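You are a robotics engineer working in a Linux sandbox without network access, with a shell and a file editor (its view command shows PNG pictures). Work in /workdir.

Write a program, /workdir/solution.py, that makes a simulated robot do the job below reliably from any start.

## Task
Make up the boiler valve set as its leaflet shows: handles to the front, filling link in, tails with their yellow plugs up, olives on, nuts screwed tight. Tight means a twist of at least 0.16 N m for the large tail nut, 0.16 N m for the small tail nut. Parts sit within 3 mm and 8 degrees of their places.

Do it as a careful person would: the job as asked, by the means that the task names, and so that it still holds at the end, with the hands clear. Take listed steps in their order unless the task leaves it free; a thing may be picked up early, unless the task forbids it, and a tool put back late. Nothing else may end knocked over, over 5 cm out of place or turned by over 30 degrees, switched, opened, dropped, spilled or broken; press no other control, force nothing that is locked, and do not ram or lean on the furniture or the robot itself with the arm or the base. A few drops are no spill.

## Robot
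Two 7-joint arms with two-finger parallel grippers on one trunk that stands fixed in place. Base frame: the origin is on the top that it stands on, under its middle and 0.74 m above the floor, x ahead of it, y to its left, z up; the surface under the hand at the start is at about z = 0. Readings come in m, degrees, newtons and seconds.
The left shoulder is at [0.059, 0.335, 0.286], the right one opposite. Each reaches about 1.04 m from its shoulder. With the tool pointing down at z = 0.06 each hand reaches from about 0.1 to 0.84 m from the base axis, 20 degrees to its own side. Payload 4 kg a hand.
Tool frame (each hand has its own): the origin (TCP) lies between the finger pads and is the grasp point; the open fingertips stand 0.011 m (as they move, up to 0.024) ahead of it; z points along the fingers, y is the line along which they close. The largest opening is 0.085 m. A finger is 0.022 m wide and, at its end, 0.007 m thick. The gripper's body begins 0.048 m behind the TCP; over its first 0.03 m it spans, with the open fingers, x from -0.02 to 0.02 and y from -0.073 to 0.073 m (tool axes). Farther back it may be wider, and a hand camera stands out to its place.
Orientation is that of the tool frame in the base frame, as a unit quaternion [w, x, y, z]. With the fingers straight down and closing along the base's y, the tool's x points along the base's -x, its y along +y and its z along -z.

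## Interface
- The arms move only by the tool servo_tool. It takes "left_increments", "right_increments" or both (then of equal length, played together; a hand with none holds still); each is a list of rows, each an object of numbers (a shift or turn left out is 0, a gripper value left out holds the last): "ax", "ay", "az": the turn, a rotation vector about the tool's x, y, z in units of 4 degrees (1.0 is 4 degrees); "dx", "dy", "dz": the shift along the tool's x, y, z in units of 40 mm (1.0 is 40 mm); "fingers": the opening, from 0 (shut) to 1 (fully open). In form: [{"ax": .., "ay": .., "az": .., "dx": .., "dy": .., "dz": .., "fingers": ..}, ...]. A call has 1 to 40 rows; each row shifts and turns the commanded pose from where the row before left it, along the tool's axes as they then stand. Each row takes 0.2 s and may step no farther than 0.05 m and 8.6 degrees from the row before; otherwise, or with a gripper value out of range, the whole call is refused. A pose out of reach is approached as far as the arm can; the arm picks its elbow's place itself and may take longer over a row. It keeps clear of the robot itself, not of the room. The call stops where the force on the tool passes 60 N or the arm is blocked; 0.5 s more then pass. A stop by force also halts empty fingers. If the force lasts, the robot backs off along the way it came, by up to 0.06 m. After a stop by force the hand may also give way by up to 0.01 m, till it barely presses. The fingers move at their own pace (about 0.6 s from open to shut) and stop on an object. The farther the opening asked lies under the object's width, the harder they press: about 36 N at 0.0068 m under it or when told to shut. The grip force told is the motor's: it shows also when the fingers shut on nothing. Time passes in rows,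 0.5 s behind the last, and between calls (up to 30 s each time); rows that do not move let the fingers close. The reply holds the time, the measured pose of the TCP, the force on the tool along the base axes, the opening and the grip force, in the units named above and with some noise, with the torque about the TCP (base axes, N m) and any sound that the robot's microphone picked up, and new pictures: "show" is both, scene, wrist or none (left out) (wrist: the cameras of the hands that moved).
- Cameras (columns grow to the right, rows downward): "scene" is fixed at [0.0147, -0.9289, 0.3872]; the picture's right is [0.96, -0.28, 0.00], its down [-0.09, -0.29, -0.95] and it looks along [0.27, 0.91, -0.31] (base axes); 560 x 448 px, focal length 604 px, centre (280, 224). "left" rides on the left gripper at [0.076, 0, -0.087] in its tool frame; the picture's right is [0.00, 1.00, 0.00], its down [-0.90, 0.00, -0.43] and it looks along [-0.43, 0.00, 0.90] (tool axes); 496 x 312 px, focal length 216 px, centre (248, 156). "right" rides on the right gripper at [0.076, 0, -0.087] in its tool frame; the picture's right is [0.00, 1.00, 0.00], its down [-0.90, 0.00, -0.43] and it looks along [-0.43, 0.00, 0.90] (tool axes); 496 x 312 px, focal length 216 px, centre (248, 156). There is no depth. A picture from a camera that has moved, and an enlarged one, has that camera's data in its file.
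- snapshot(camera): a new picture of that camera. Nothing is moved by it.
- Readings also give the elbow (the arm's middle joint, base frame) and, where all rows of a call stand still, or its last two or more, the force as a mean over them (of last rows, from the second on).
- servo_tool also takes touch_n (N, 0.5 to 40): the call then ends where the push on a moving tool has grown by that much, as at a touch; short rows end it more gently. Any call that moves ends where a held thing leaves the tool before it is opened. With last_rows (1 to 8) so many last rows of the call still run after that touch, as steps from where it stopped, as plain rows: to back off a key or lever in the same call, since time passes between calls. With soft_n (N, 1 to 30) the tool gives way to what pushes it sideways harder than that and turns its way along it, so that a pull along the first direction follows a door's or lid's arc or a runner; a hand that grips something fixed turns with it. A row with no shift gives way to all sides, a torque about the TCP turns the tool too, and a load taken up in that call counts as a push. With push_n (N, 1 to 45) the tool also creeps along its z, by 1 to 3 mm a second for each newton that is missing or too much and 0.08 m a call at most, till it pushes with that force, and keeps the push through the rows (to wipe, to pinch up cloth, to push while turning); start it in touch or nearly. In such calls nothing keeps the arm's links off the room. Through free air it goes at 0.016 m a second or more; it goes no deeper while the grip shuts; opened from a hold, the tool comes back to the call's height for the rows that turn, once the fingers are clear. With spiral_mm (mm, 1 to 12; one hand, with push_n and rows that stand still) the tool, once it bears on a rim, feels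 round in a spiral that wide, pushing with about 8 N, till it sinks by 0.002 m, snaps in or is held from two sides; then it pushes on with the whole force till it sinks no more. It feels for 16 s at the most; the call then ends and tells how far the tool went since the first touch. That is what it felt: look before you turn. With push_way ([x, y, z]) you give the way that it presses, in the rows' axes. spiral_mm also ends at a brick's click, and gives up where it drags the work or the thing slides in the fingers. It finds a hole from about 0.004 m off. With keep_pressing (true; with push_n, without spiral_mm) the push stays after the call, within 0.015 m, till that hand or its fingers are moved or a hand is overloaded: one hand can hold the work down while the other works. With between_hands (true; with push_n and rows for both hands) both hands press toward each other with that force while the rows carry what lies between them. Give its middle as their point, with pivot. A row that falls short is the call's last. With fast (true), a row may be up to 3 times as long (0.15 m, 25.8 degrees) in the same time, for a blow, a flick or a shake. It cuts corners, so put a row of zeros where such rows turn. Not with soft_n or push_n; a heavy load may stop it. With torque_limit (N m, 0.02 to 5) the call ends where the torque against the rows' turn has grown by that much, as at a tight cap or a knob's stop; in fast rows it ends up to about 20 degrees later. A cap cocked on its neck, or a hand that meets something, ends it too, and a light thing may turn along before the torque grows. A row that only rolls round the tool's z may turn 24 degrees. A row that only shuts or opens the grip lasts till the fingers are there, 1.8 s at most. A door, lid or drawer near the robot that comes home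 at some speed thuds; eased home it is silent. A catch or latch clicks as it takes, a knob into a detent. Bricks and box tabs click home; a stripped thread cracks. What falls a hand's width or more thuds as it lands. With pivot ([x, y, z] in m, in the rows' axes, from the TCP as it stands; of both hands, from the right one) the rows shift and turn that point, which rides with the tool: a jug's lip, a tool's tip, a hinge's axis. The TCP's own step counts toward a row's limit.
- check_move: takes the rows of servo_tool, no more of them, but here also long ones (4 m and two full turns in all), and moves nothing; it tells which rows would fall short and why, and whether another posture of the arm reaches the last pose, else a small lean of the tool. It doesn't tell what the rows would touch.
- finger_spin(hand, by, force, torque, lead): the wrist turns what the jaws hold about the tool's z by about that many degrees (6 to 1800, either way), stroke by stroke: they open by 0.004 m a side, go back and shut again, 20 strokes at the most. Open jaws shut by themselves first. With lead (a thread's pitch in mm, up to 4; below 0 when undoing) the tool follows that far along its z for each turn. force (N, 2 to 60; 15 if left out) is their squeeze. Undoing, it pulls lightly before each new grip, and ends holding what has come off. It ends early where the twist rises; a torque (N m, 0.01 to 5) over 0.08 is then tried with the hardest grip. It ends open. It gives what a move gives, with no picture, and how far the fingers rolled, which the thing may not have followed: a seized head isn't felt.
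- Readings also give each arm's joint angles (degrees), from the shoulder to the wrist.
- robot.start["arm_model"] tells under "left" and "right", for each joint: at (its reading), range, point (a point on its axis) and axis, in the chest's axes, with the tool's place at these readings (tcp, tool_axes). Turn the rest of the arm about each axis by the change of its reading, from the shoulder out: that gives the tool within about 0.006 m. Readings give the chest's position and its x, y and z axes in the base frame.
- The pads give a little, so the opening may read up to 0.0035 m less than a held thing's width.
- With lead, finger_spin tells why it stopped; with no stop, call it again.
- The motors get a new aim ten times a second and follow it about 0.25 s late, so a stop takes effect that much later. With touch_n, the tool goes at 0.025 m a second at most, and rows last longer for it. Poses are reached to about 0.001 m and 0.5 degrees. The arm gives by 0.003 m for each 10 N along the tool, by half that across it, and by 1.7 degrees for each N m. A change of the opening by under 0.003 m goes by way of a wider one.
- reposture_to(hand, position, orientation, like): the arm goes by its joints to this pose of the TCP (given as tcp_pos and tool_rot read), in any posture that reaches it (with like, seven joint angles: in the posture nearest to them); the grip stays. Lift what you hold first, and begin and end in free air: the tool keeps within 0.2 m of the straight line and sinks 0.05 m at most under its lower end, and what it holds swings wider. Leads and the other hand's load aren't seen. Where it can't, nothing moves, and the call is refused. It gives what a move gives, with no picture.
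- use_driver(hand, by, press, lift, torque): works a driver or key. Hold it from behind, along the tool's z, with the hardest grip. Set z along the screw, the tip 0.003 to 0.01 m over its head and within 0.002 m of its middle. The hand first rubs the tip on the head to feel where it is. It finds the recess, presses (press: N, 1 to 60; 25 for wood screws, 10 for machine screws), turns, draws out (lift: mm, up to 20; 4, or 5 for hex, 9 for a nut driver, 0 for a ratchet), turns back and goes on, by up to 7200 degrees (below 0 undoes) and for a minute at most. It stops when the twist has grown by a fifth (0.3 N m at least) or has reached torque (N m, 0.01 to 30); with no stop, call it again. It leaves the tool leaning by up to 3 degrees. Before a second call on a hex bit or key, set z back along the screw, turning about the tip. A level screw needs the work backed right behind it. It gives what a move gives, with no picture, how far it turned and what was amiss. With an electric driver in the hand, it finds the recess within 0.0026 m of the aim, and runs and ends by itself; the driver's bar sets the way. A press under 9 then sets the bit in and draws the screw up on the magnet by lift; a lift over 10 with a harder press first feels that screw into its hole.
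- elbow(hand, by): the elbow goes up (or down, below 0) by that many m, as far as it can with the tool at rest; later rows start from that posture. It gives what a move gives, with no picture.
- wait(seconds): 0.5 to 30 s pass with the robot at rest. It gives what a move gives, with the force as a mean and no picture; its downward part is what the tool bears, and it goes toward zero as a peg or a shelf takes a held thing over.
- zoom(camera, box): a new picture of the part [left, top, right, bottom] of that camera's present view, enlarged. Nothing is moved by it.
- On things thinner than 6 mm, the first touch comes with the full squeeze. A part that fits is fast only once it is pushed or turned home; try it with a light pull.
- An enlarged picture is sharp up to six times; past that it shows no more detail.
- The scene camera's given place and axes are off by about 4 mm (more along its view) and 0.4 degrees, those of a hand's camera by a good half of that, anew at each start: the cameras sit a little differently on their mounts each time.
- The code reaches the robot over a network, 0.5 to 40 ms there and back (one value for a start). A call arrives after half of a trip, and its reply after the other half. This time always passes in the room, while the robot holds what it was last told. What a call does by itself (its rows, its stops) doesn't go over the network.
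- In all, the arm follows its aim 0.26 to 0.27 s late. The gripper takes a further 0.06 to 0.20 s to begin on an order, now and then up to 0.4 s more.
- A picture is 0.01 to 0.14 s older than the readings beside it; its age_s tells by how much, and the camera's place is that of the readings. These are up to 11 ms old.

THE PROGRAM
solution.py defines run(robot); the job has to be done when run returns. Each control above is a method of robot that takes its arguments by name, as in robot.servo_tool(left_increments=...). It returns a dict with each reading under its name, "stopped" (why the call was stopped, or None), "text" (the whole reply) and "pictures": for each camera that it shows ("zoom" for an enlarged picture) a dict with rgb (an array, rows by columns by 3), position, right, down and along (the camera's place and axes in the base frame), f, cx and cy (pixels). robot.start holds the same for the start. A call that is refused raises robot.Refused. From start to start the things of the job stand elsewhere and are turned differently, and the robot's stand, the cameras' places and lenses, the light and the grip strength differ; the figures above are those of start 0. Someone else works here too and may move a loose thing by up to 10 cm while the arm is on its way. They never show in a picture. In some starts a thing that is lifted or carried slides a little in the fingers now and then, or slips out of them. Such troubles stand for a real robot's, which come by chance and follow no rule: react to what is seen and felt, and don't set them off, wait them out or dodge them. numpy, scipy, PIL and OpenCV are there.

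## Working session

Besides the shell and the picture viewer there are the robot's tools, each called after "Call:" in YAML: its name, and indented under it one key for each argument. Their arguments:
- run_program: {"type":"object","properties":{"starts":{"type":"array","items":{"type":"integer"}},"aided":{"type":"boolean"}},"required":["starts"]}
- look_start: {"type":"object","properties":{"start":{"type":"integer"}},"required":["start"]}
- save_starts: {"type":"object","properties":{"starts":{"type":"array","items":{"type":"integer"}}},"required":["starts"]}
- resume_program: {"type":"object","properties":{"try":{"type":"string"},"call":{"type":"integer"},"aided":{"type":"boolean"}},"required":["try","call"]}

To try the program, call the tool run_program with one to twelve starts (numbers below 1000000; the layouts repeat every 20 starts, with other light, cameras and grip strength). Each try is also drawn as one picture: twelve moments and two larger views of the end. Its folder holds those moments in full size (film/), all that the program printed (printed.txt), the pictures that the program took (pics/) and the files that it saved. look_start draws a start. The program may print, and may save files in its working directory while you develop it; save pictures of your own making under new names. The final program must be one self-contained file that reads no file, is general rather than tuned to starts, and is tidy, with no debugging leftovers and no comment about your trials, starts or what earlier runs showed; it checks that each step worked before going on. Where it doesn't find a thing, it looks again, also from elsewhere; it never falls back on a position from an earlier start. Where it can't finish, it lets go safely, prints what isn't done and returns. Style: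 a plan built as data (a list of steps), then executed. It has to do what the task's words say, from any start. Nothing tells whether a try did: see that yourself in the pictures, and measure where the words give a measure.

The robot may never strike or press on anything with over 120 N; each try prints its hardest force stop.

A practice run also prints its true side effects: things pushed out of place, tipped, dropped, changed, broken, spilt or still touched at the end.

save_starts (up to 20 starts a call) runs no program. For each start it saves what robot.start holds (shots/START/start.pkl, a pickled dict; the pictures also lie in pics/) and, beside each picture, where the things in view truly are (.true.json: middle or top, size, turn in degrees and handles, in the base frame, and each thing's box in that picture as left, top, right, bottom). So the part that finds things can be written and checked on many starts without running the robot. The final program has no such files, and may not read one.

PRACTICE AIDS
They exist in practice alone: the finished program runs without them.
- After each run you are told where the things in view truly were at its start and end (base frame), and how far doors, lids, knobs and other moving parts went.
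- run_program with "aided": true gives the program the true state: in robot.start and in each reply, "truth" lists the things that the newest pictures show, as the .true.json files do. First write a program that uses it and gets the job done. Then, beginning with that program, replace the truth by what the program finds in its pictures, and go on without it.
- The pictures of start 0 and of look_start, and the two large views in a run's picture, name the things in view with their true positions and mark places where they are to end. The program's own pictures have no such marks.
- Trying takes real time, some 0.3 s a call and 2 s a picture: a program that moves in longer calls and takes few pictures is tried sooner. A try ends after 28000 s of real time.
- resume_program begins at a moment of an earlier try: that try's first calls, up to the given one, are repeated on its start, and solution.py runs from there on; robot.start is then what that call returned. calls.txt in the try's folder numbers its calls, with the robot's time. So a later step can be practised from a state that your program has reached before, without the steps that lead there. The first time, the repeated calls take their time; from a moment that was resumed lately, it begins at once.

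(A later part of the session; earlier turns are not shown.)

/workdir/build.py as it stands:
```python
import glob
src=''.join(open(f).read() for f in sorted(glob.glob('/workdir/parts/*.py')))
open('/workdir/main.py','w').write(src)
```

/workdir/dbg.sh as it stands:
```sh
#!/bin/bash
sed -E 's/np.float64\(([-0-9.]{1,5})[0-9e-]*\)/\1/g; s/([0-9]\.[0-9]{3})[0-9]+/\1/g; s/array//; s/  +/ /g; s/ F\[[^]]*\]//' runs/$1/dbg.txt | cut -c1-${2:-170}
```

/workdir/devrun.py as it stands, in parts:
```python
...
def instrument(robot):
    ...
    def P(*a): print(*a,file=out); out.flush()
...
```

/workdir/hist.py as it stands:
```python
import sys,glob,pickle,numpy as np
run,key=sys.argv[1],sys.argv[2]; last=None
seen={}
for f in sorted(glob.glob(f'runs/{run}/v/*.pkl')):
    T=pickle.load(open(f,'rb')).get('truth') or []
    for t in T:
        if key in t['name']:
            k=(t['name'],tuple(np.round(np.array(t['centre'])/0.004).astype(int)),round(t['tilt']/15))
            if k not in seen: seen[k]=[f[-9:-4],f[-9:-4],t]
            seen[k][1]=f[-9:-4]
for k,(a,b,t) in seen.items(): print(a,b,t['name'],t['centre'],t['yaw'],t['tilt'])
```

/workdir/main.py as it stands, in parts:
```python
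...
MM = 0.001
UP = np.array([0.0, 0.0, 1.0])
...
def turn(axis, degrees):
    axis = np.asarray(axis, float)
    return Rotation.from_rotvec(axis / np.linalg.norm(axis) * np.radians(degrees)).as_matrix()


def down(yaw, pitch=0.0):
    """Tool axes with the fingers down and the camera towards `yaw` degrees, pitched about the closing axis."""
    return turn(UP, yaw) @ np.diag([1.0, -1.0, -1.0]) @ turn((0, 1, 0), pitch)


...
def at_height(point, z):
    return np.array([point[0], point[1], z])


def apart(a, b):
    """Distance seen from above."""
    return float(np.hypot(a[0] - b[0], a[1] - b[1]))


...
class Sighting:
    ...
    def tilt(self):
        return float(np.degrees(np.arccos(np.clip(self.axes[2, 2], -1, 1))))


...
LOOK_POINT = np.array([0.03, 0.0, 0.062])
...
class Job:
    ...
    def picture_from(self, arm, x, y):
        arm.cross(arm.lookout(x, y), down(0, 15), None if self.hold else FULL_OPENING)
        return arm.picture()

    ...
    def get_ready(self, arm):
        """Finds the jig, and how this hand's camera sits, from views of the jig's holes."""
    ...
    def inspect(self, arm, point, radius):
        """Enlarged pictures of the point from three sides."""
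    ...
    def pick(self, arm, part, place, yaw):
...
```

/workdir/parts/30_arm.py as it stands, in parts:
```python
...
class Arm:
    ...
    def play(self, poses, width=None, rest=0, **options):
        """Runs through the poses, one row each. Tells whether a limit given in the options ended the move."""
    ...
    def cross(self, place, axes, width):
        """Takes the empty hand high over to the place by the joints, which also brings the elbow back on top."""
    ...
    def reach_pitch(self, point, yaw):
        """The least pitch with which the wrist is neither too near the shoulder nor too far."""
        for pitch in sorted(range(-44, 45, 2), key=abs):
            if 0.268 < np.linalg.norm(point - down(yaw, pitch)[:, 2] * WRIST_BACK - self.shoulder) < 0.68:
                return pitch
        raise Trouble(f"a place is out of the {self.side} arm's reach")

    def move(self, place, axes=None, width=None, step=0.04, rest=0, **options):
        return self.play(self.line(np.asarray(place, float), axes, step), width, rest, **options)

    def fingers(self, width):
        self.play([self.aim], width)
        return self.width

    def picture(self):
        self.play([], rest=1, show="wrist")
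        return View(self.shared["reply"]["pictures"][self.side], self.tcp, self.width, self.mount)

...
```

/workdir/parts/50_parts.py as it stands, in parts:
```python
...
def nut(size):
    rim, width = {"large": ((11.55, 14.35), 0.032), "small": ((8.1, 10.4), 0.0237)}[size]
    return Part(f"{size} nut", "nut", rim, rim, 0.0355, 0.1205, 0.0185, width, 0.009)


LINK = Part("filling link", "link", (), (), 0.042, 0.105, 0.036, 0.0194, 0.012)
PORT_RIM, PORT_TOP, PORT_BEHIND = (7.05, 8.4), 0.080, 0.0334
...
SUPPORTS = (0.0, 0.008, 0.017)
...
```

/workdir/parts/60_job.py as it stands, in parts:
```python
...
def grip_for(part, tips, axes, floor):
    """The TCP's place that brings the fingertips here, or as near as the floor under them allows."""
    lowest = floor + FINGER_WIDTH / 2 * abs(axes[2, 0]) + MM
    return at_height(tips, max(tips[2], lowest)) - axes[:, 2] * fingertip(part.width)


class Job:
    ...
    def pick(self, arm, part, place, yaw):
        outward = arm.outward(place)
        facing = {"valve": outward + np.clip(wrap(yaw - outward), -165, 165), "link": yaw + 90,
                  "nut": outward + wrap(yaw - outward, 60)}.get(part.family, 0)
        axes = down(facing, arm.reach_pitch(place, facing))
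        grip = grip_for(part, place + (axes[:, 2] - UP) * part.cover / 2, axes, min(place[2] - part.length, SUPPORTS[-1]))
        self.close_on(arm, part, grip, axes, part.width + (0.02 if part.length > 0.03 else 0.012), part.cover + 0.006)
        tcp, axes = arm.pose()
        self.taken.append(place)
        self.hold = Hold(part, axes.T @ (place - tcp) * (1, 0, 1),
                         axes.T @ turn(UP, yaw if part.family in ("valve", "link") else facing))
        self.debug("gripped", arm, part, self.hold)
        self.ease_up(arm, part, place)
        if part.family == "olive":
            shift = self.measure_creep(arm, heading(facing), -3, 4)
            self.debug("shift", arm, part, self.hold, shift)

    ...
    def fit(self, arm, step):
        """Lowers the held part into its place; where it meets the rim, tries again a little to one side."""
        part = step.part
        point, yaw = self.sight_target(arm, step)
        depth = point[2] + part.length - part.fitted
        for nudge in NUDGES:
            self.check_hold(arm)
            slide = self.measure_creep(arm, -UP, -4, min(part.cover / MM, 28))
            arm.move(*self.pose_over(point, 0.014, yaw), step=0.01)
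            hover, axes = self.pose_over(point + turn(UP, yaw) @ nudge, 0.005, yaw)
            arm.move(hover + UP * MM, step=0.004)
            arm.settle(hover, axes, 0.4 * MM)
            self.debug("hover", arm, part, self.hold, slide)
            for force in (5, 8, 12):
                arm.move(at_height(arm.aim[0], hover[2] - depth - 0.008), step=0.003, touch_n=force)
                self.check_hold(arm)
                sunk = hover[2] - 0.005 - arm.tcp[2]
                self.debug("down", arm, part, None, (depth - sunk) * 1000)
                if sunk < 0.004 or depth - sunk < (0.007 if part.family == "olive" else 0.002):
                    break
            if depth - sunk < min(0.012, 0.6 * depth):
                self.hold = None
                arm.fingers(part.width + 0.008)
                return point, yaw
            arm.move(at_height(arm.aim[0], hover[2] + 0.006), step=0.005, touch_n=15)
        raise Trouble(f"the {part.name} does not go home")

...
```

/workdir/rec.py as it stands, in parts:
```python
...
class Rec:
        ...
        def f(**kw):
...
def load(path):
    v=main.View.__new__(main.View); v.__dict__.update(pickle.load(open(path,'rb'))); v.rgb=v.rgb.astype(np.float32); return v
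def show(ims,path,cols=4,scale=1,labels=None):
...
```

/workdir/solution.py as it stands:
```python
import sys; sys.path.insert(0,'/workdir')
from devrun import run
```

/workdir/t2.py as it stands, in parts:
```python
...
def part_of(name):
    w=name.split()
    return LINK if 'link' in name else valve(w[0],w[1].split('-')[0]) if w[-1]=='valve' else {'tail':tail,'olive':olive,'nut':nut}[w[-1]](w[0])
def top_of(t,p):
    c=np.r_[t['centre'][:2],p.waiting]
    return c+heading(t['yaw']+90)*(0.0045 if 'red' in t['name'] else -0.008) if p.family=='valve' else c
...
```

```bash
cd /workdir; cp -r parts tmp/parts_029; ./dbg.sh 029_start22 230 | sed -n '/small tail confirm/,$p' | grep -v "stroke\| down \|hover\|target\|gripped\|shift" | cut -c1-260 | head -150
```

```text
#258 t331 small tail confirm w34.5 (([ 386., -250., 97.]), (array([ 0.39, -0.25, 0.1 ]), 0.0))
#268 t342 small tail trouble w0.0 the right arm did not get through: stopped in row 7 (right hand): the held thing left the tool; the commanded pose is now the measured one
#284 t359 small tail strays w85.3 (([ 385.5, -248.7, 208.6]), [(array([ 386.06, -248.63, 97.97]), 1, 0.65), (array([ 381.59, -186.97, 97.89]), 1, 0.65)])
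#299 t396 small tail checked w85.3 (([ 386.05, -248.71, 97.41]), 0.204, 0.670)
#302 t400 small tail confirm w34.3 (([ 386.06, -248.63, 97. ]), (array([ 0.39, -0.25, 0.1 ]), -91.633))
#332 t429 small tail seated w35.0 (([0.3 , 0.45, 0. ]), 0.0)
#355 t459 small tail checked w85.2 (([ 381.66, -186.76, 97.45]), 0.503, 0.691)
#358 t462 small tail confirm w34.4 (([ 381.2, -187.6, 97. ]), (array([ 0.38, -0.19, 0.1 ]), 0.0))
#391 t493 small tail seated w34.8 (([ 0.06, -0.02, 0. ]), 0.0)
#406 t509 large tail checked w85.3 (([ 390.74, -310.81, 97.84]), 0.906, 0.680)
#409 t512 large tail confirm w42.0 (([ 390.8, -310.8, 97. ]), (array([ 0.39, -0.31, 0.1 ]), 0.0))
#441 t542 large tail seated w41.7 (([0.56, 0.04, 0. ]), 0.0)
#454 t556 large olive checked w84.8 (([ 311.13, -316.59, 34.84]), 2.686, 0.677)
#457 t560 large olive confirm w44.8 (([ 310.8, -316.4, 32. ]), None)
#460 t562 large olive confirm w44.8 (([ 327.6, -370. , 32. ]), None)
#475 t584 large olive checked w84.7 (([ 301.09, -192.73, 33.35]), 6.702, 0.522)
#478 t588 large olive confirm w44.9 (([ 301.2, -192.4, 32. ]), None)
#491 t606 large olive checked w84.6 (([ 301.99, -244.32, 33.04]), 8.105, 0.508)
#494 t609 large olive confirm w44.8 (([ 301.2, -245.2, 32. ]), None)
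#497 t612 large olive confirm w44.8 (([ 238. , -322.8, 32. ]), (array([ 0.24, -0.32, 0.03]), 0.0))
#542 t664 small olive checked w85.2 (([ 301.59, -193.09, 35.96]), 8.680, 0.717)
#545 t668 small olive confirm w37.7 (([ 302. , -190.8, 32. ]), None)
#558 t686 small olive checked w84.8 (([ 301.23, -245.52, 35.29]), 5.676, 0.715)
#561 t690 small olive confirm w37.0 (([ 302. , -243.6, 32. ]), None)
#564 t692 small olive confirm w37.0 (([ 232.4, -260.4, 32. ]), (array([ 0.23, -0.26, 0.03]), 0.0))
#613 t747 small olive checked w84.9 (([ 301.37, -192.98, 35.84]), 8.602, 0.705)
#616 t751 small olive confirm w38.3 (([ 302. , -190.8, 32. ]), None)
#629 t769 small olive checked w85.2 (([ 301.14, -245.41, 35.71]), 11.133, 0.722)
#642 t784 small olive trouble w23.2 the fingers did not close on the small olive
#666 t817 small olive checked w85.1 (([ 301.58, -192.97, 35.75]), 9.270, 0.717)
#669 t821 small olive confirm w37.7 (([ 301.2, -191.6, 32. ]), None)
#682 t839 small olive checked w85.1 (([ 301.75, -245.17, 36.13]), 4.843, 0.717)
#685 t842 small olive confirm w37.7 (([ 301.2, -245.2, 32. ]), None)
#688 t845 small olive confirm w37.7 (([ 226.8, -198.8, 32. ]), (array([ 0.23, -0.2 , 0.03]), 0.0))
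#724 t886 large olive confirm w45.3 (([ 326.8, -370.8, 32. ]), None)
#739 t907 large olive checked w85.4 (([ 300.69, -193.44, 33.33]), 12.725, 0.541)
#747 t917 large olive trouble w26.5 the fingers did not close on the large olive
#771 t947 large olive checked w84.9 (([ 310.17, -316.93, 34.86]), 2.377, 0.679)
#774 t951 large olive confirm w44.6 (([ 310. , -316.4, 32. ]), None)
#789 t972 large olive checked w84.6 (([ 300.57, -193.1 , 33.21]), 11.039, 0.549)
#795 t981 large olive trouble w27.1 the fingers did not close on the large olive
#807 t996 large olive confirm w45.0 (([ 326.8, -370.8, 32. ]), None)
#822 t1015 large olive checked w85.3 (([ 310.07, -316.91, 35.85]), 3.081, 0.677)
#825 t1019 large olive confirm w45.4 (([ 309.2, -316.4, 32. ]), None)
#840 t1040 large olive checked w85.3 (([ 301.84, -192.51, 33.29]), 9.103, 0.536)
#843 t1044 large olive confirm w45.2 (([ 302., -194., 32.]), None)
#856 t1062 large olive checked w85.0 (([ 301.53, -244.55, 32.87]), 8.277, 0.506)
#859 t1066 large olive confirm w45.4 (([ 302. , -243.6, 32. ]), None)
#862 t1068 large olive confirm w45.4 (([ 240.4, -385.2, 32. ]), (array([ 0.24, -0.38, 0.03]), 0.0))
#898 t1111 large nut confirm w52.1 (([ 326.8, -370.8, 35.5]), (array([ 0.33, -0.37, 0.04]), 1.0))
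#1000 t1251 large nut tight w38.6 (([0.6 , 0.07, 0. ]), 0.404)
#1005 t1259 small nut confirm w44.2 (([ 301.2, -245.2, 35.5]), (array([ 0.3 , -0.25, 0.04]), 23.0))
#1019 t1274 small nut trouble w0.2 the right arm did not get through: stopped in row 9 (right hand): the held thing left the tool; the commanded pose is now the measured one
#1033 t1293 small nut strays w85.0 (([ 301.4, -244.3, 227.5]), [(array([ 303. , -193.9, 35.5]), 0, 0.73), (array([ 303. , -193.9, 35.5]), 0, 0.73), (array([ 227. , -198.7, 18.5]), 0, 0.57), (array([ 302.2, -192.3, 26.5]), 0, 0.56)
#1038 t1301 small nut confirm w44.3 (([ 303. , -193.9, 35.5]), (array([ 0.3 , -0.19, 0.04]), 34.0))
#1124 t1426 small nut tight w29.7 (([0.02, 0.39, 0. ]), 0.449)
#1135 t1442 small nut confirm w43.7 (([ 310.8, -315.6, 35.5]), None)
#1138 t1444 small nut confirm w43.7 (([ 237.2, -321.2, 35.5]), None)
#1141 t1446 small nut confirm w43.7 (([ 241.2, -383.6, 35.5]), None)
#1144 t1448 small nut confirm w43.7 (([ 295.6, -250.8, 35.5]), None)
#1147 t1451 small nut confirm w43.7 (([ 230.8, -202. , 35.5]), None)
#1152 t1458 small nut confirm w43.7 (([ 391.6, -369.2, 35.5]), None)
#1157 t1466 small nut confirm w43.7 (([ 234.8, -261.2, 35.5]), None)
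#1160 t1468 small nut confirm w43.7 (([ 388.4, -310.8, 35.5]), None)
#1169 t1480 small nut confirm w44.0 (([ 310. , -315.6, 35.5]), None)
#1172 t1482 small nut confirm w44.0 (([ 241.2, -383.6, 35.5]), None)
#1175 t1484 small nut confirm w44.0 (([ 237.2, -322. , 35.5]), None)
#1178 t1487 small nut confirm w44.0 (([ 295.6, -252.4, 35.5]), None)
#1181 t1489 small nut confirm w44.0 (([ 235.6, -262. , 35.5]), None)
#1186 t1497 small nut confirm w44.0 (([ 391.6, -369.2, 35.5]), None)
#1189 t1499 small nut confirm w44.0 (([ 387.6, -314.8, 35.5]), None)
#1194 t1506 small nut confirm w44.0 (([ 230.8, -202. , 35.5]), None)
#1207 t1522 small nut strays w85.1 (([ 320. , -269.79, 30. ]), [(array([ 226.4 , -197.79, 18.5 ]), 0, 0.56), (array([ 231.2 , -260.99, 18.5 ]), 0, 0.55), (array([ 236. , -322.59, 35.5 ]), 0, 0.55), (array([ 236. , -322.59, 35.5 ])
#1212 t1530 small nut confirm w44.0 (([ 226.4 , -197.79, 18.5 ]), None)
#1215 t1532 small nut confirm w44.0 (([ 231.2 , -260.99, 18.5 ]), None)
#1218 t1534 small nut confirm w44.0 (([ 236. , -322.59, 35.5 ]), None)
#1221 t1536 small nut confirm w44.0 (([ 236. , -322.59, 35.5 ]), None)
#1236 t1552 small nut strays w84.9 (([ 490. , -269.79, 30. ]), [(array([ 382. , -188.19, 18.5 ]), 0, 0.45), (array([ 394.8 , -373.79, 18.5 ]), 0, 0.45), (array([ 386. , -249.79, 18.5 ]), 0, 0.45), (array([ 390.8 , -312.99, 18.5 ])
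#1241 t1559 small nut confirm w43.4 (([ 382. , -188.19, 18.5 ]), None)
#1246 t1566 small nut confirm w43.4 (([ 394.8 , -373.79, 18.5 ]), None)
#1249 t1569 small nut confirm w43.4 (([ 386. , -249.79, 18.5 ]), None)
#1252 t1571 small nut confirm w43.4 (([ 390.8 , -312.99, 18.5 ]), None)
#1263 t1583 small nut strays w84.8 (([ 150. , -269.79, 30. ]), [(array([ 234.8 , -322.59, 35.5 ]), 0, 0.6), (array([ 234.8 , -322.59, 35.5 ]), 0, 0.6), (array([ 226.8 , -198.59, 18.5 ]), 0, 0.59), (array([ 230.8 , -260.99, 18.5 ])
#1266 t1588 small nut confirm w44.0 (([ 234.8 , -322.59, 35.5 ]), None)
#1271 t1599 small nut confirm w44.0 (([ 234.8 , -322.59, 35.5 ]), None)
#1274 t1601 small nut confirm w44.0 (([ 226.8 , -198.59, 18.5 ]), None)
#1277 t1603 small nut confirm w44.0 (([ 230.8 , -260.99, 18.5 ]), None)
#1292 t1621 small nut strays w84.8 (([320. , -19.79, 30. ]), [])
#1307 t1637 small nut strays w84.8 (([490. , -19.79, 30. ]), [])
#1318 t1648 small nut strays w84.8 (([150. , -19.79, 30. ]), [(array([242.8 , -65.39, 18.5 ]), 0, 0.38)])
#1321 t1652 small nut confirm w43.8 (([242.8 , -65.39, 18.5 ]), None)
#1336 t1672 small nut strays w85.2 (([ 320. , -469.79, 30. ]), [(array([ 238.4 , -382.59, 26.5 ]), 0, 0.55), (array([ 240. , -384.19, 35.5 ]), 0, 0.54), (array([ 240. , -384.19, 35.5 ]), 0, 0.54), (array([ 393.6 , -375.39, 18.5 ])
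#1341 t1680 small nut confirm w43.8 (([ 238.4 , -382.59, 26.5 ]), None)
#1344 t1682 small nut confirm w43.8 (([ 240. , -384.19, 35.5 ]), None)
#1347 t1684 small nut confirm w43.8 (([ 240. , -384.19, 35.5 ]), None)
#1350 t1686 small nut confirm w43.8 (([ 393.6 , -375.39, 18.5 ]), None)
#1363 t1700 small nut strays w85.2 (([ 490. , -469.79, 30. ]), [(array([ 394.8 , -373.79, 18.5 ]), 0, 0.46), (array([ 394.8 , -378.59, 26.5 ]), 0, 0.41)])
#1368 t1707 small nut confirm w43.2 (([ 394.8 , -373.79, 18.5 ]), None)
#1371 t1709 small nut confirm w43.2 (([ 394.8 , -378.59, 26.5 ]), None)
#1382 t1720 small nut strays w84.9 (([ 150. , -469.79, 30. ]), [(array([ 238.8 , -384.19, 35.5 ]), 0, 0.57), (array([ 238.8 , -384.19, 35.5 ]), 0, 0.57), (array([ 239.6 , -383.39, 26.5 ]), 0, 0.57), (array([ 239.6 , -382.59, 18.5 
#1387 t1729 small nut confirm w43.5 (([ 238.8 , -384.19, 35.5 ]), None)
#1390 t1731 small nut confirm w43.5 (([ 238.8 , -384.19, 35.5 ]), None)
#1393 t1733 small nut confirm w43.5 (([ 239.6 , -383.39, 26.5 ]), None)
#1396 t1735 small nut confirm w43.5 (([ 239.6 , -382.59, 18.5 ]), None)
#1409 t1751 small nut strays w84.7 (([320. , 230.21, 30. ]), [(array([302.4 , 253.41, 18.5 ]), 0, 0.65), (array([392. , 251.81, 18.5 ]), 0, 0.65), (array([301.6 , 252.61, 26.5 ]), 0, 0.51), (array([244. , 132.61, 18.5 ]), 0, 0.46)
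#1414 t1758 small nut confirm w44.1 (([302.4 , 253.41, 18.5 ]), None)
#1417 t1760 small nut confirm w44.1 (([392. , 251.81, 18.5 ]), None)
#1420 t1763 small nut confirm w44.1 (([301.6 , 252.61, 26.5 ]), None)
#1423 t1765 small nut confirm w44.1 (([244. , 132.61, 18.5 ]), None)
#1436 t1777 small nut strays w85.3 (([490. , 230.21, 30. ]), [(array([392.4 , 251.81, 18.5 ]), 0, 0.65), (array([392.4 , 251.81, 26.5 ]), 0, 0.57), (array([392.4 , 251.01, 35.5 ]), 0, 0.47), (array([392.4 , 251.01, 35.5 ]), 0, 0.4
#1441 t1784 small nut confirm w43.8 (([392.4 , 251.81, 18.5 ]), None)
#1444 t1786 small nut confirm w43.8 (([392.4 , 251.81, 26.5 ]), None)
#1447 t1788 small nut confirm w43.8 (([392.4 , 251.01, 35.5 ]), None)
#1450 t1790 small nut confirm w43.8 (([392.4 , 251.01, 35.5 ]), None)
#1451 t1792 small nut trouble w43.8 the right arm refused a move: it found no way there; nothing moved
#1463 t1810 small nut confirm w43.1 (([ 310.8, -314.8, 35.5]), None)
#1466 t1812 small nut confirm w43.1 (([ 237.2, -321.2, 35.5]), None)
#1469 t1814 small nut confirm w43.1 (([ 240.4, -383.6, 35.5]), None)
#1472 t1817 small nut confirm w43.1 (([ 294.8, -250.8, 35.5]), None)
#1475 t1819 small nut confirm w43.1 (([ 231.6, -202. , 35.5]), None)
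#1478 t1821 small nut confirm w43.1 (([ 234.8, -261.2, 35.5]), None)
#1483 t1828 small nut confirm w43.1 (([ 391.6, -369.2, 35.5]), None)
#1486 t1830 small nut confirm w43.1 (([ 387.6, -310. , 35.5]), None)
#1495 t1842 small nut confirm w44.2 (([ 310.8, -315.6, 35.5]), None)
#1498 t1845 small nut confirm w44.2 (([ 237.2, -321.2, 35.5]), None)
#1501 t1847 small nut confirm w44.2 (([ 241.2, -383.6, 35.5]), None)
#1504 t1849 small nut confirm w44.2 (([ 296.4, -250.8, 35.5]), None)
#1507 t1852 small nut confirm w44.2 (([ 387.6, -314.8, 35.5]), None)
#1510 t1854 small nut confirm w44.2 (([ 391.6, -369.2, 35.5]), None)
#1515 t1860 small nut confirm w43.8 (([ 234.8, -261.2, 35.5]), None)
#1518 t1862 small nut confirm w43.8 (([ 231.6, -202. , 35.5]), None)
#1531 t1879 small nut strays w85.4 (([ 320. , -269.79, 30. ]), [(array([ 226.4 , -198.59, 18.5 ]), 0, 0.57), (array([ 231.2 , -260.99, 18.5 ]), 0, 0.55), (array([ 239.2 , -384.19, 26.5 ]), 0, 0.55), (array([ 234.4 , -321.79, 26.5 
#1536 t1887 small nut confirm w43.1 (([ 226.4 , -198.59, 18.5 ]), None)
#1539 t1889 small nut confirm w43.1 (([ 231.2 , -260.99, 18.5 ]), None)
#1542 t1892 small nut confirm w43.1 (([ 239.2 , -384.19, 26.5 ]), None)
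#1545 t1894 small nut confirm w43.1 (([ 234.4 , -321.79, 26.5 ]), None)
#1560 t1910 small nut strays w85.1 (([ 490. , -269.79, 30. ]), [(array([ 382.8 , -188.19, 18.5 ]), 0, 0.45), (array([ 386. , -249.79, 18.5 ]), 0, 0.45), (array([ 390.8 , -312.19, 18.5 ]), 0, 0.45), (array([ 394.8 , -373.79, 18.5 ]
#1565 t1917 small nut confirm w43.8 (([ 382.8 , -188.19, 18.5 ]), None)
#1568 t1919 small nut confirm w43.8 (([ 386. , -249.79, 18.5 ]), None)
#1571 t1921 small nut confirm w43.8 (([ 390.8 , -312.19, 18.5 ]), None)
#1574 t1924 small nut confirm w43.8 (([ 394.8 , -373.79, 18.5 ]), None)
#1585 t1937 small nut strays w85.2 (([ 150. , -269.79, 30. ]), [(array([ 226.8 , -198.59, 18.5 ]), 0, 0.59), (array([ 234.8 , -322.59, 35.5 ]), 0, 0.59), (array([ 234.8 , -322.59, 35.5 ]), 0, 0.59), (array([ 234.8 , -321.79, 26.5 
#1590 t1943 small nut confirm w44.0 (([ 226.8 , -198.59, 18.5 ]), None)
#1593 t1946 small nut confirm w44.0 (([ 234.8 , -322.59, 35.5 ]), None)
#1596 t1948 small nut confirm w44.0 (([ 234.8 , -322.59, 35.5 ]), None)
#1599 t1950 small nut confirm w44.0 (([ 234.8 , -321.79, 26.5 ]), None)
#1614 t1968 small nut strays w85.5 (([320. , -19.79, 30. ]), [])
#1629 t1984 small nut strays w85.5 (([490. , -19.79, 30. ]), [])
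#1640 t1995 small nut strays w85.5 (([150. , -19.79, 30. ]), [(array([242.8 , -69.39, 18.5 ]), 0, 0.38)])
#1643 t1999 small nut confirm w44.4 (([242.8 , -69.39, 18.5 ]), None)
```

```bash
cd /workdir; python3 hist.py 029_start22 "small tail nut" | tail; python3 - <<'E'
from rec import *
import glob
fs=[f for f in sorted(glob.glob('runs/029_start22/v/*.pkl')) if f[-9:-5] in('1005','1038','1144','1178','1138','1033')]
show([load(f).rgb for f in fs],'tmp/a.png',3,labels=[f[-9:-4] for f in fs])
v=load(fs[-1]); print([t for t in v.truth if 'small tail nut' in t['name']])
E
cat runs/029_start2*/text.txt | cut -c1-300 | head -8
```

```text
0003r 1045r small tail nut [0.302, -0.193, 0.026] -86.0 0
0003r 1017r small tail nut [0.302, -0.245, 0.026] -96.0 0
0509r 0633r small tail nut [0.301, -0.246, 0.026] -96.0 0
1023r 3402r small tail nut [0.295, -0.252, 0.029] -105.0 90
1050r 1050r small tail nut [0.285, 0.023, 0.202] -30.0 0
1053r 1053r small tail nut [0.285, 0.063, 0.202] -30.0 0
1059r 1059r small tail nut [0.285, 0.063, 0.194] -30.0 0
1124r 3402r small tail nut [0.285, 0.063, 0.104] -39.0 0
[{'name': 'small tail nut', 'centre': [0.285, 0.063, 0.104], 'size': [0.027, 0.024, 0.018], 'yaw': -39.0, 'tilt': 0, 'foot_top_z': [0.094, 0.113]}, {'name': 'small tail nut', 'centre': [0.295, -0.252, 0.029], 'size': [0.027, 0.024, 0.018], 'yaw': -105.0, 'tilt': 90, 'foot_top_z': [0.017, 0.041]}]cat: 'runs/029_start2*/text.txt': No such file or directory
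```

View /workdir/tmp/a.png

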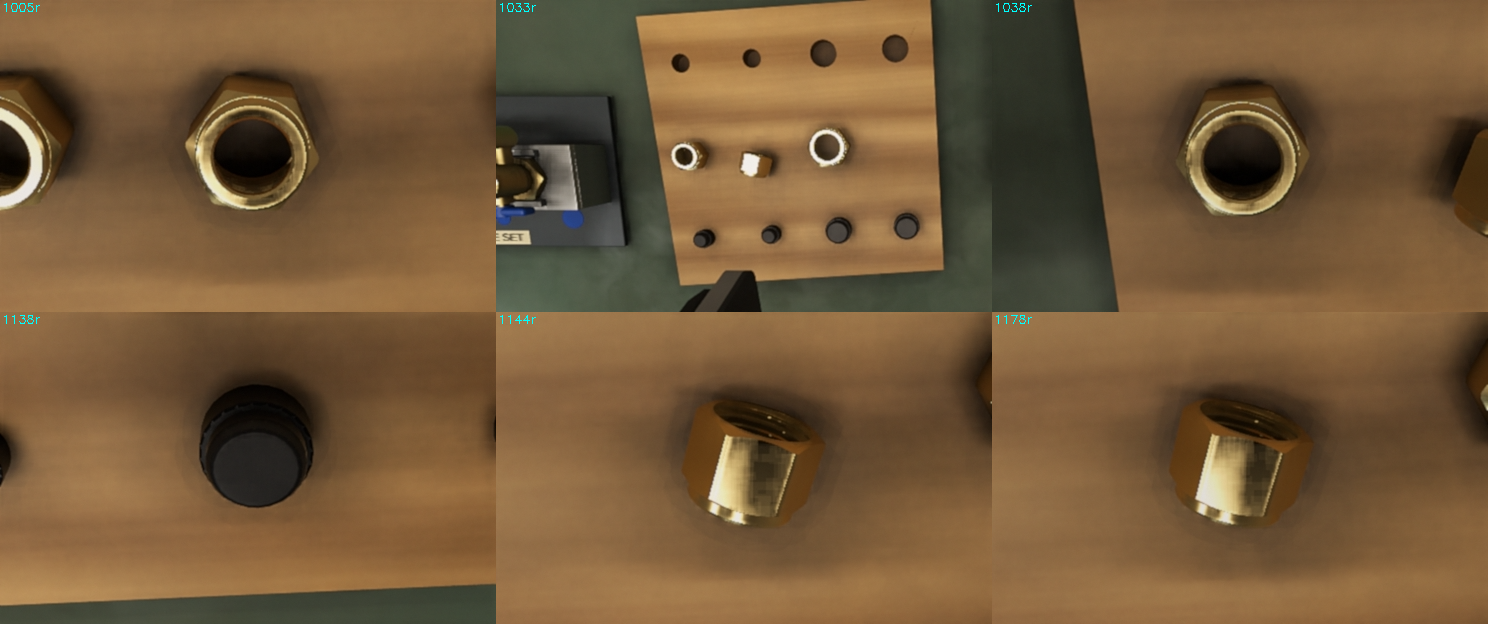

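```bash
cd /workdir; for d in runs/02[3689]_start*; do grep -n -B1 "left the tool\|thud" $d/log.txt | grep -v "^--" | sed -E "s/ q\[[^]]*\]//; s/ F\[.*\] w/ w/; s/ J\[[^]]*\]//; s/servo_ //; s/; the commanded pose is now the measured one//; s/^[0-9]*[-:]//" | cut -c1-150 | sed "s|^|${d#runs/} |"; done | head -70; grep -h "slipped" runs/026*/dbg.txt runs/023*/dbg.txt | head -20; for s in 21 23 25; do ./dbg.sh 029_start$s | grep "tight\|seated" | cut -c1-90 | awk '{$1="";$2="";print}' | tr '\n' ';' | sed 's/seated//g; s/valve//g' ; echo; done
```

```text
023_start7 #139 180.9 l n3  p[448.0, 379.4, 108.3] w26.1 g24.7  
023_start7 #140 182.9 l n6  p[447.4, 380.4, 210.0] w0.0 g18.8 stopped in row 6 (left hand): the held thing left the tool 
023_start9 #373 445.7 r n8  p[220.7, -460.5, 218.4] w25.3 g39.5  
023_start9 #374 448.9 r n13  p[301.6, 28.6, 216.1] w0.1 g31.2  {'heard': 'thud'}
023_start9 #375 449.6 r n2  p[301.8, 29.2, 217.0] w0.1 g31.1 stopped in row 2 (right hand): the held thing left the tool 
026_start11 #155 200.3 l n3 {'touch_n': 6} p[375.9, 429.8, 95.4] w26.5 g29.8  
026_start11 #156 202.2 l n6  p[375.8, 431.9, 192.5] w0.1 g24.1 stopped in row 6 (left hand): the held thing left the tool 
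026_start11 #603 696.8 r n3 {'touch_n': 3.5} p[302.6, -226.5, 64.3] w23.4 g30.2  
026_start11 #604 698.7 r n9  p[301.2, -225.6, 166.3] w0.1 g24.3 stopped in row 7 (right hand): the held thing left the tool 
026_start12 #579 735.7 r n3 {'touch_n': 3.5} p[313.4, -368.9, 64.9] w23.6 g1.1  
026_start12 #580 736.9 r n9  p[313.9, -367.9, 98.3] w0.0 g36.0 stopped in row 4 (right hand): the held thing left the tool 
026_start12 #607 768.8 r n3 {'touch_n': 3.5} p[295.4, -315.7, 64.0] w23.7 g44.6  
026_start12 #608 770.7 r n9  p[295.8, -316.5, 163.6] w0.0 g33.9 stopped in row 7 (right hand): the held thing left the tool 
026_start13 #662 848.4 r n3 {'touch_n': 3.5} p[360.8, -413.4, 64.2] w31.9 g41.6  
026_start13 #663 850.2 r n9  p[362.1, -412.5, 155.9] w0.0 g30.4 stopped in row 7 (right hand): the held thing left the tool 
026_start14 #594 751.4 r n3 {'touch_n': 3.5} p[305.9, -424.3, 65.0] w0.0 g21.5  
026_start14 #595 752.3 r n5  p[305.9, -424.3, 64.7] w0.0 g21.3 stopped in row 2 (right hand): the held thing left the tool 
026_start17 #793 1019.1 r n3 {'touch_n': 3.5} p[260.8, -422.8, 63.8] w31.9 g34.9  
026_start17 #794 1021.5 r n9  p[262.2, -422.2, 212.5] w0.0 g25.6 stopped in row 9 (right hand): the held thing left the tool 
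028_start33 #210 284.0 r n1 {'show': 'wrist'} p[500.4, -388.7, 290.9] w19.2 g29.7  
028_start33 #211 286.2 r n12  p[629.0, -378.2, 197.4] w0.0 g24.7 stopped in row 8 (right hand): the held thing left the tool {'heard': 'thud'}
029_start22 #267 339.8 r n3 {'touch_n': 3.5} p[386.2, -248.8, 99.6] w14.8 g23.9  
029_start22 #268 341.9 r n7  p[385.6, -248.6, 209.1] w0.0 g20.3 stopped in row 7 (right hand): the held thing left the tool 
029_start22 #1018 1270.8 r n3 {'touch_n': 3.5} p[301.9, -244.9, 64.7] w23.3 g24.5  
029_start22 #1019 1273.5 r n9  p[301.5, -244.3, 227.7] w0.2 g18.4 stopped in row 9 (right hand): the held thing left the tool 
#156 TROUBLE the large blue valve slipped out of the fingers
#604 TROUBLE the small nut slipped out of the fingers
#580 TROUBLE the small nut slipped out of the fingers
#608 TROUBLE the small nut slipped out of the fingers
#663 TROUBLE the large nut slipped out of the fingers
#594 TROUBLE the small nut slipped out of the fingers
#794 TROUBLE the large nut slipped out of the fingers
#140 TROUBLE the large blue valve slipped out of the fingers
#374 TROUBLE the large olive slipped out of the fingers
  large red   w46.2 (([-0.56, -0.19, 0. ]), 0.426);  small red   w43.3 (([-0.26, -0.52, 0. ]), 0.826);  small blue   w42.9 (([ 0.45, -0.04, 0. ]), -0.27);  large blue   w46.3 (([-0.52, -0.43, 0. ]), -0.12);  filling link  w39.9 (([0.64, 0.18, 0. ]), -0.11);  large tail  w42.1 (([ 0.04, -0.02, 0. ]), 0.0);  small tail  w34.5 (([-0.28, 0.52, 0. ]), 0.0);  small tail  w34.5 (([ 0.38, -0.41, 0. ]), 0.0);  large tail  w42.5 (([0.6 , 0.24, 0. ]), 0.0);  large nut tight w37.9 (([-0.07, 0.66, 0. ]), 0.429);  small nut tight w30.4 (([-0.41, 0.19, 0. ]), 0.475);  small nut tight w30.0 (([-0.9 , -0.08, 0. ]), 0.502);  large nut tight w37.8 (([0.32, 0.09, 0.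 ]), 0.441);
  large red   w46.3 (([-0.92, -0.38, 0. ]), 0.095);  small red   w42.7 (([ 0.21, -1.18, 0. ]), 0.243);  small blue   w43.5 (([ 0. , -0.41, 0. ]), 4.415);  large blue   w46.5 (([ 0.09, -0.82, 0. ]), 0.341);  filling link  w40.1 (([-0.72, 0.23, 0. ]), 0.514);  large tail  w42.4 (([ 1.03, -0.39, 0. ]), 0.0);  small tail  w34.5 (([ 0.66, -0.32, 0. ]), 0.0);  small tail  w34.6 (([-0.07, 0.73, 0. ]), 0.0);  large tail  w42.5 (([0.99, 0.23, 0. ]), 0.0);  large nut tight w38.0 (([-0.09, -0.39, 0. ]), 0.406);  small nut tight w29.6 (([-0.3 , 0.62, 0. ]), 0.479);  small nut tight w29.5 (([0.45, 0.47, 0. ]), 0.459);  large nut tight w38.1 (([0.17, 0.24, 0. ]), 0.408);
  large red   w45.7 (([-0.45, -0.99, 0. ]), -0.42);  small red   w42.9 (([ 0.32, -0.77, 0. ]), -0.25);  small blue   w43.3 (([-0.17, -0.84, 0. ]), -0.12);  large blue   w45.6 (([-0.71, 0.43, 0. ]), -0.23);  filling link  w39.2 (([-0.13, -1.31, 0. ]), -0.03);  large tail  w41.7 (([-0.47, -0.17, 0. ]), 0.0);  small tail  w34.6 (([-0.32, -0.38, 0. ]), 0.0);  small tail  w34.9 (([0.38, 0.41, 0. ]), 0.0);  large tail  w41.7 (([0.34, 0.11, 0. ]), 0.0);  large nut tight w38.4 (([-0.38, 0.51, 0. ]), 0.406);  small nut tight w29.4 (([-0.45, 0.51, 0. ]), 0.517);  small nut tight w29.7 (([-0.19, 0.13, 0. ]), 0.481);  large nut tight w38.6 (([0.38, 0.26, 0. ]), 0.401);
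```

```bash
cd /workdir; python3 - <<'E'
import re,glob,collections
D=collections.defaultdict(list)
for f in sorted(glob.glob('runs/02[3689]_start*/dbg.txt')):
    for l in open(f):
        m=re.search(r'(valve|tail|olive|nut|link) (target|hover).*err\[ *([-\d.]+) +([-\d.]+) +([-\d.]+) *\].*tilt(\d+)',l)
        if m and (m.group(2)=='target'): D[m.group(1)].append((float(m.group(5)),int(m.group(6)),f[5:16]))
for k,v in D.items(): print(k,len(v),[(a,b,c[2:]) for a,b,c in v if a<-1.5 or b>3])
E
for d in runs/02[3689]_start*; do grep -E " g[0-9]\.[0-9] " $d/log.txt | grep "touch_n': 3.5\|touch_n': 6} p\[[0-9., -]*, \(9[0-9]\)\." | cut -c1-60 | sed "s|^|${d#runs/} |"; done | head
```

```text
valve 87 [(-3.5, 1, '6_start13'), (-15.8, 0, '6_start18'), (-14.6, 1, '6_start24'), (-3.9, 1, '6_start24'), (-2.2, 1, '6_start27'), (-15.4, 1, '8_start20'), (-3.9, 1, '9_start21'), (-4.5, 1, '9_start21'), (-17.4, 0, '9_start22'), (-4.8, 1, '9_start25')]
link 20 []
tail 77 [(-2.1, 1, '3_start7/'), (-9.4, 0, '6_start14')]
olive 73 [(1.3, 5, '3_start3/'), (-92.2, 0, '3_start7/'), (1.0, 5, '3_start8/'), (0.4, 4, '3_start9/'), (-90.1, 0, '6_start10'), (-89.5, 0, '6_start11'), (-88.3, 0, '6_start17'), (-88.7, 0, '6_start19'), (-89.6, 0, '6_start24'), (-166.7, 0, '9_start22'), (1.5, 9, '9_start25')]
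nut 75 [(-174.3, 0, '3_start3/'), (-175.9, 0, '3_start9/'), (-96.5, 0, '6_start12'), (-175.1, 0, '6_start13'), (-98.6, 0, '6_start14'), (-177.0, 0, '6_start15'), (-99.9, 0, '6_start16'), (-174.8, 0, '6_start18'), (-2.7, 0, '6_start27'), (-97.6, 0, '6_start27'), (-97.8, 0, '9_start21'), (-174.3, 0, '9_start23'), (-99.6, 0, '9_start25')]
026_start12 #579 735.7 servo_ r n3 {'touch_n': 3.5} p[313.4, -368.9, 64.
028_start20 #125 178.8 servo_ l n3 {'touch_n': 6} p[385.9, 211.5, 96.4] 
028_start20 #206 272.6 servo_ l n9 {'touch_n': 6} p[286.0, -119.0, 94.5]
```

```bash
cd /workdir
cat > drop.py <<'E'
"""dev: drop small parts, record the poses and pictures"""
from devrun import *
from t2 import part_of, top_of
def run(robot):
    robot=instrument(robot); rng=np.random.default_rng(int(time.time()*1000)%100000)
    main.Job.debug=lambda *a:None
    job=main.Job(robot); arm=job.right; job.get_ready(arm); res=[]
    def things(fam): return [t for t in robot.truth if t['name'].split()[-1] in fam]
    for way,fams in((1,('link',)),(-1,('olive','nut'))):
        job.picture_from(arm,0.26,job.jig.middle[1]+0.3*way)
        T=sorted(things(fams),key=lambda t:fams.index(t['name'].split()[-1]))
        for t in T:
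            p=part_of(t['name']); place=top_of(t,p); yaw=t['yaw']+(0 if p.family=='nut' else 90)
            try:
                f=yaw+90 if p.family=='link' else 0
                axes=down(f,arm.reach_pitch(place,f)); arm.cross(place-axes@LOOK_POINT,axes,p.width+0.02); arm.picture()
                now=[u for u in robot.truth if u['name']==t['name'] and apart(u['centre'],t['centre'])<0.006 and u['tilt']<5]
                if not now: continue
                job.pick(arm,p,top_of(now[0],p),yaw)
                z=rng.uniform(0.12,0.22)
                arm.move(at_height(arm.aim[0],z),step=0.02)
                if rng.random()<0.6: arm.move(arm.aim[0]+np.r_[rng.normal(size=2)*0.01,0],arm.aim[1]@turn((0,1,0),-rng.uniform(10,35)*(p.family!='link')))
                arm.play([(at_height(arm.aim[0],z+0.02),arm.aim[1])],p.width+0.005,rest=6)
            except Trouble as e: robot.P(e)
            job.hold=None; arm.fingers(p.width+0.01); arm.move(at_height(arm.aim[0],max(arm.aim[0][2],0.22)))
        mid=np.r_[np.mean([t['centre'] for t in T],axis=0)[:2],0.03]
        job.inspect(arm,mid,0.125); robot.P('WIDE',robot.n,mid.tolist())
        arm.picture(); T=things(fams); out=[]
        for t in T:
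            p=part_of(t['name']); c=np.array(t['centre'])
            std={'olive':0.0285,'nut':0.026,'link':0.029}[p.family]
            out.append(f"{p.name.split()[0][0]}{p.family[0]}:{t['tilt']}/{c[2]*1000:.0f}")
            if t['tilt']<4 and abs(c[2]-std)<0.002 and rng.random()<0.7: continue
            try: job.inspect(arm,c,0.06 if p.family=='link' else 0.03)
            except Trouble as e: robot.P(e); continue
            robot.P('CLOSE',robot.n,t)
        print(' '.join(out))
E
sed -i 's/from devrun import run/from drop import run/' solution.py; cat t2.py | head -30; python3 -c "import drop"
```

```text
from exp import *
import glob,time
def part_of(name):
    w=name.split()
    return LINK if 'link' in name else valve(w[0],w[1].split('-')[0]) if w[-1]=='valve' else {'tail':tail,'olive':olive,'nut':nut}[w[-1]](w[0])
def top_of(t,p):
    c=np.r_[t['centre'][:2],p.waiting]
    return c+heading(t['yaw']+90)*(0.0045 if 'red' in t['name'] else -0.008) if p.family=='valve' else c
ALL=[valve(s,c) for s in('large','small') for c in ('red','blue')]+[f(s) for f in (tail,olive,nut) for s in ('large','small')]+[LINK]
if __name__=='__main__':
  for n in range(1,7):
    j0=spot_jig(load(f'runs/019_start{n}/v/start.pkl'),[(JIG_TOP,circle(r-0.0005)) for r in HOLE_RADII]); print(n,j0)
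    out=[];t0=time.time()
    for f in sorted(glob.glob(f'runs/019_start{n}/v/h_*.pkl')):
        v=load(f); t=v.truth; p=part_of(t['name']); c=top_of(t,p)
        r=recognise(v,p,c+[0.002,-0.001,0],t['yaw']+94,0.005)
        if r is None: out.append(p.name+' NONE'); continue
        if p.family in('valve','link','nut'): out.append('%s %.1f'%(p.family[0],wrap(r[1]-t['yaw']-(90 if p.family!='nut' else 0),60 if p.family=='nut' else 360)))
        if p.family=='link': out.append('(%.2f)'%match_level(v,link_outline(),r[0],0.001,r[1])[2])
        for q in ALL:
            if q!=p and q.family!='link':
                c2=v.on_level(v.project(c),q.waiting)
                if recognise(v,q,c2,0,0.005): out.append(f'[{p.name} as {q.name}]')
    print('  ',' '.join(out),'%.0fs'%(time.time()-t0))
    T=pickle.load(open(f'runs/019_start{n}/truth.pkl','rb'))[0]; out=[]
    for p in ALL[:4]+[LINK]:
        t0=time.time(); C=candidates(p,[load(f'runs/019_start{n}/v/sur_l{k}.pkl') for k in range(3)],(0.33,0.33))
        t=[t for t in T if t['name'].split()[-1]in('valve','link') and part_of(t['name'])==p][0]
        out.append(str([(i,y) for i,(c,y) in enumerate(C) if apart(c,top_of(t,p))<0.004])+'/%d'%len(C))
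    print('  ',' '.join(out),'%.1fs'%(time.time()-t0))
```

```bash
cd /workdir; python3 - <<'E'
def edit(p,*pairs):
    s=open(p).read()
    for a,b in pairs:
        assert s.count(a)==1,(s.count(a),a); s=s.replace(a,b)
    open(p,'w').write(s)
edit('parts/50_parts.py',("0.0185, width, 0.009)","0.0185, width, 0.016)"),("0.036, 0.0194, 0.012)","0.036, 0.0194, 0.021)"))
edit('parts/60_job.py',('''        grip = grip_for(part, place + (axes[:, 2] - UP) * part.cover / 2, axes, min(place[2] - part.length, SUPPORTS[-1]))
''','''        floor = SUPPORTS[-1] if abs(place[2] - part.waiting) < MM else place[2] - part.length
        grip = grip_for(part, place + (axes[:, 2] - UP) * part.cover / 2, axes, floor)
'''),('''(0.007 if part.family == "olive" else 0.002)''','''(0.009 if part.family in ("olive", "nut") else 0.002)'''))
E
cat > ed.py <<'E'
def edit(p,*pairs):
    s=open('/workdir/parts/'+p).read()
    for a,b in pairs:
        assert s.count(a)==1,(s.count(a),a); s=s.replace(a,b)
    open('/workdir/parts/'+p,'w').write(s)
def between(p,a,b,new):
    s=open('/workdir/parts/'+p).read(); i=s.index(a); j=s.index(b,i) if b else len(s)
    open('/workdir/parts/'+p,'w').write(s[:i]+new+s[j:])
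E
python3 build.py; python3 -c "import drop"
```

```text
(no output)
```

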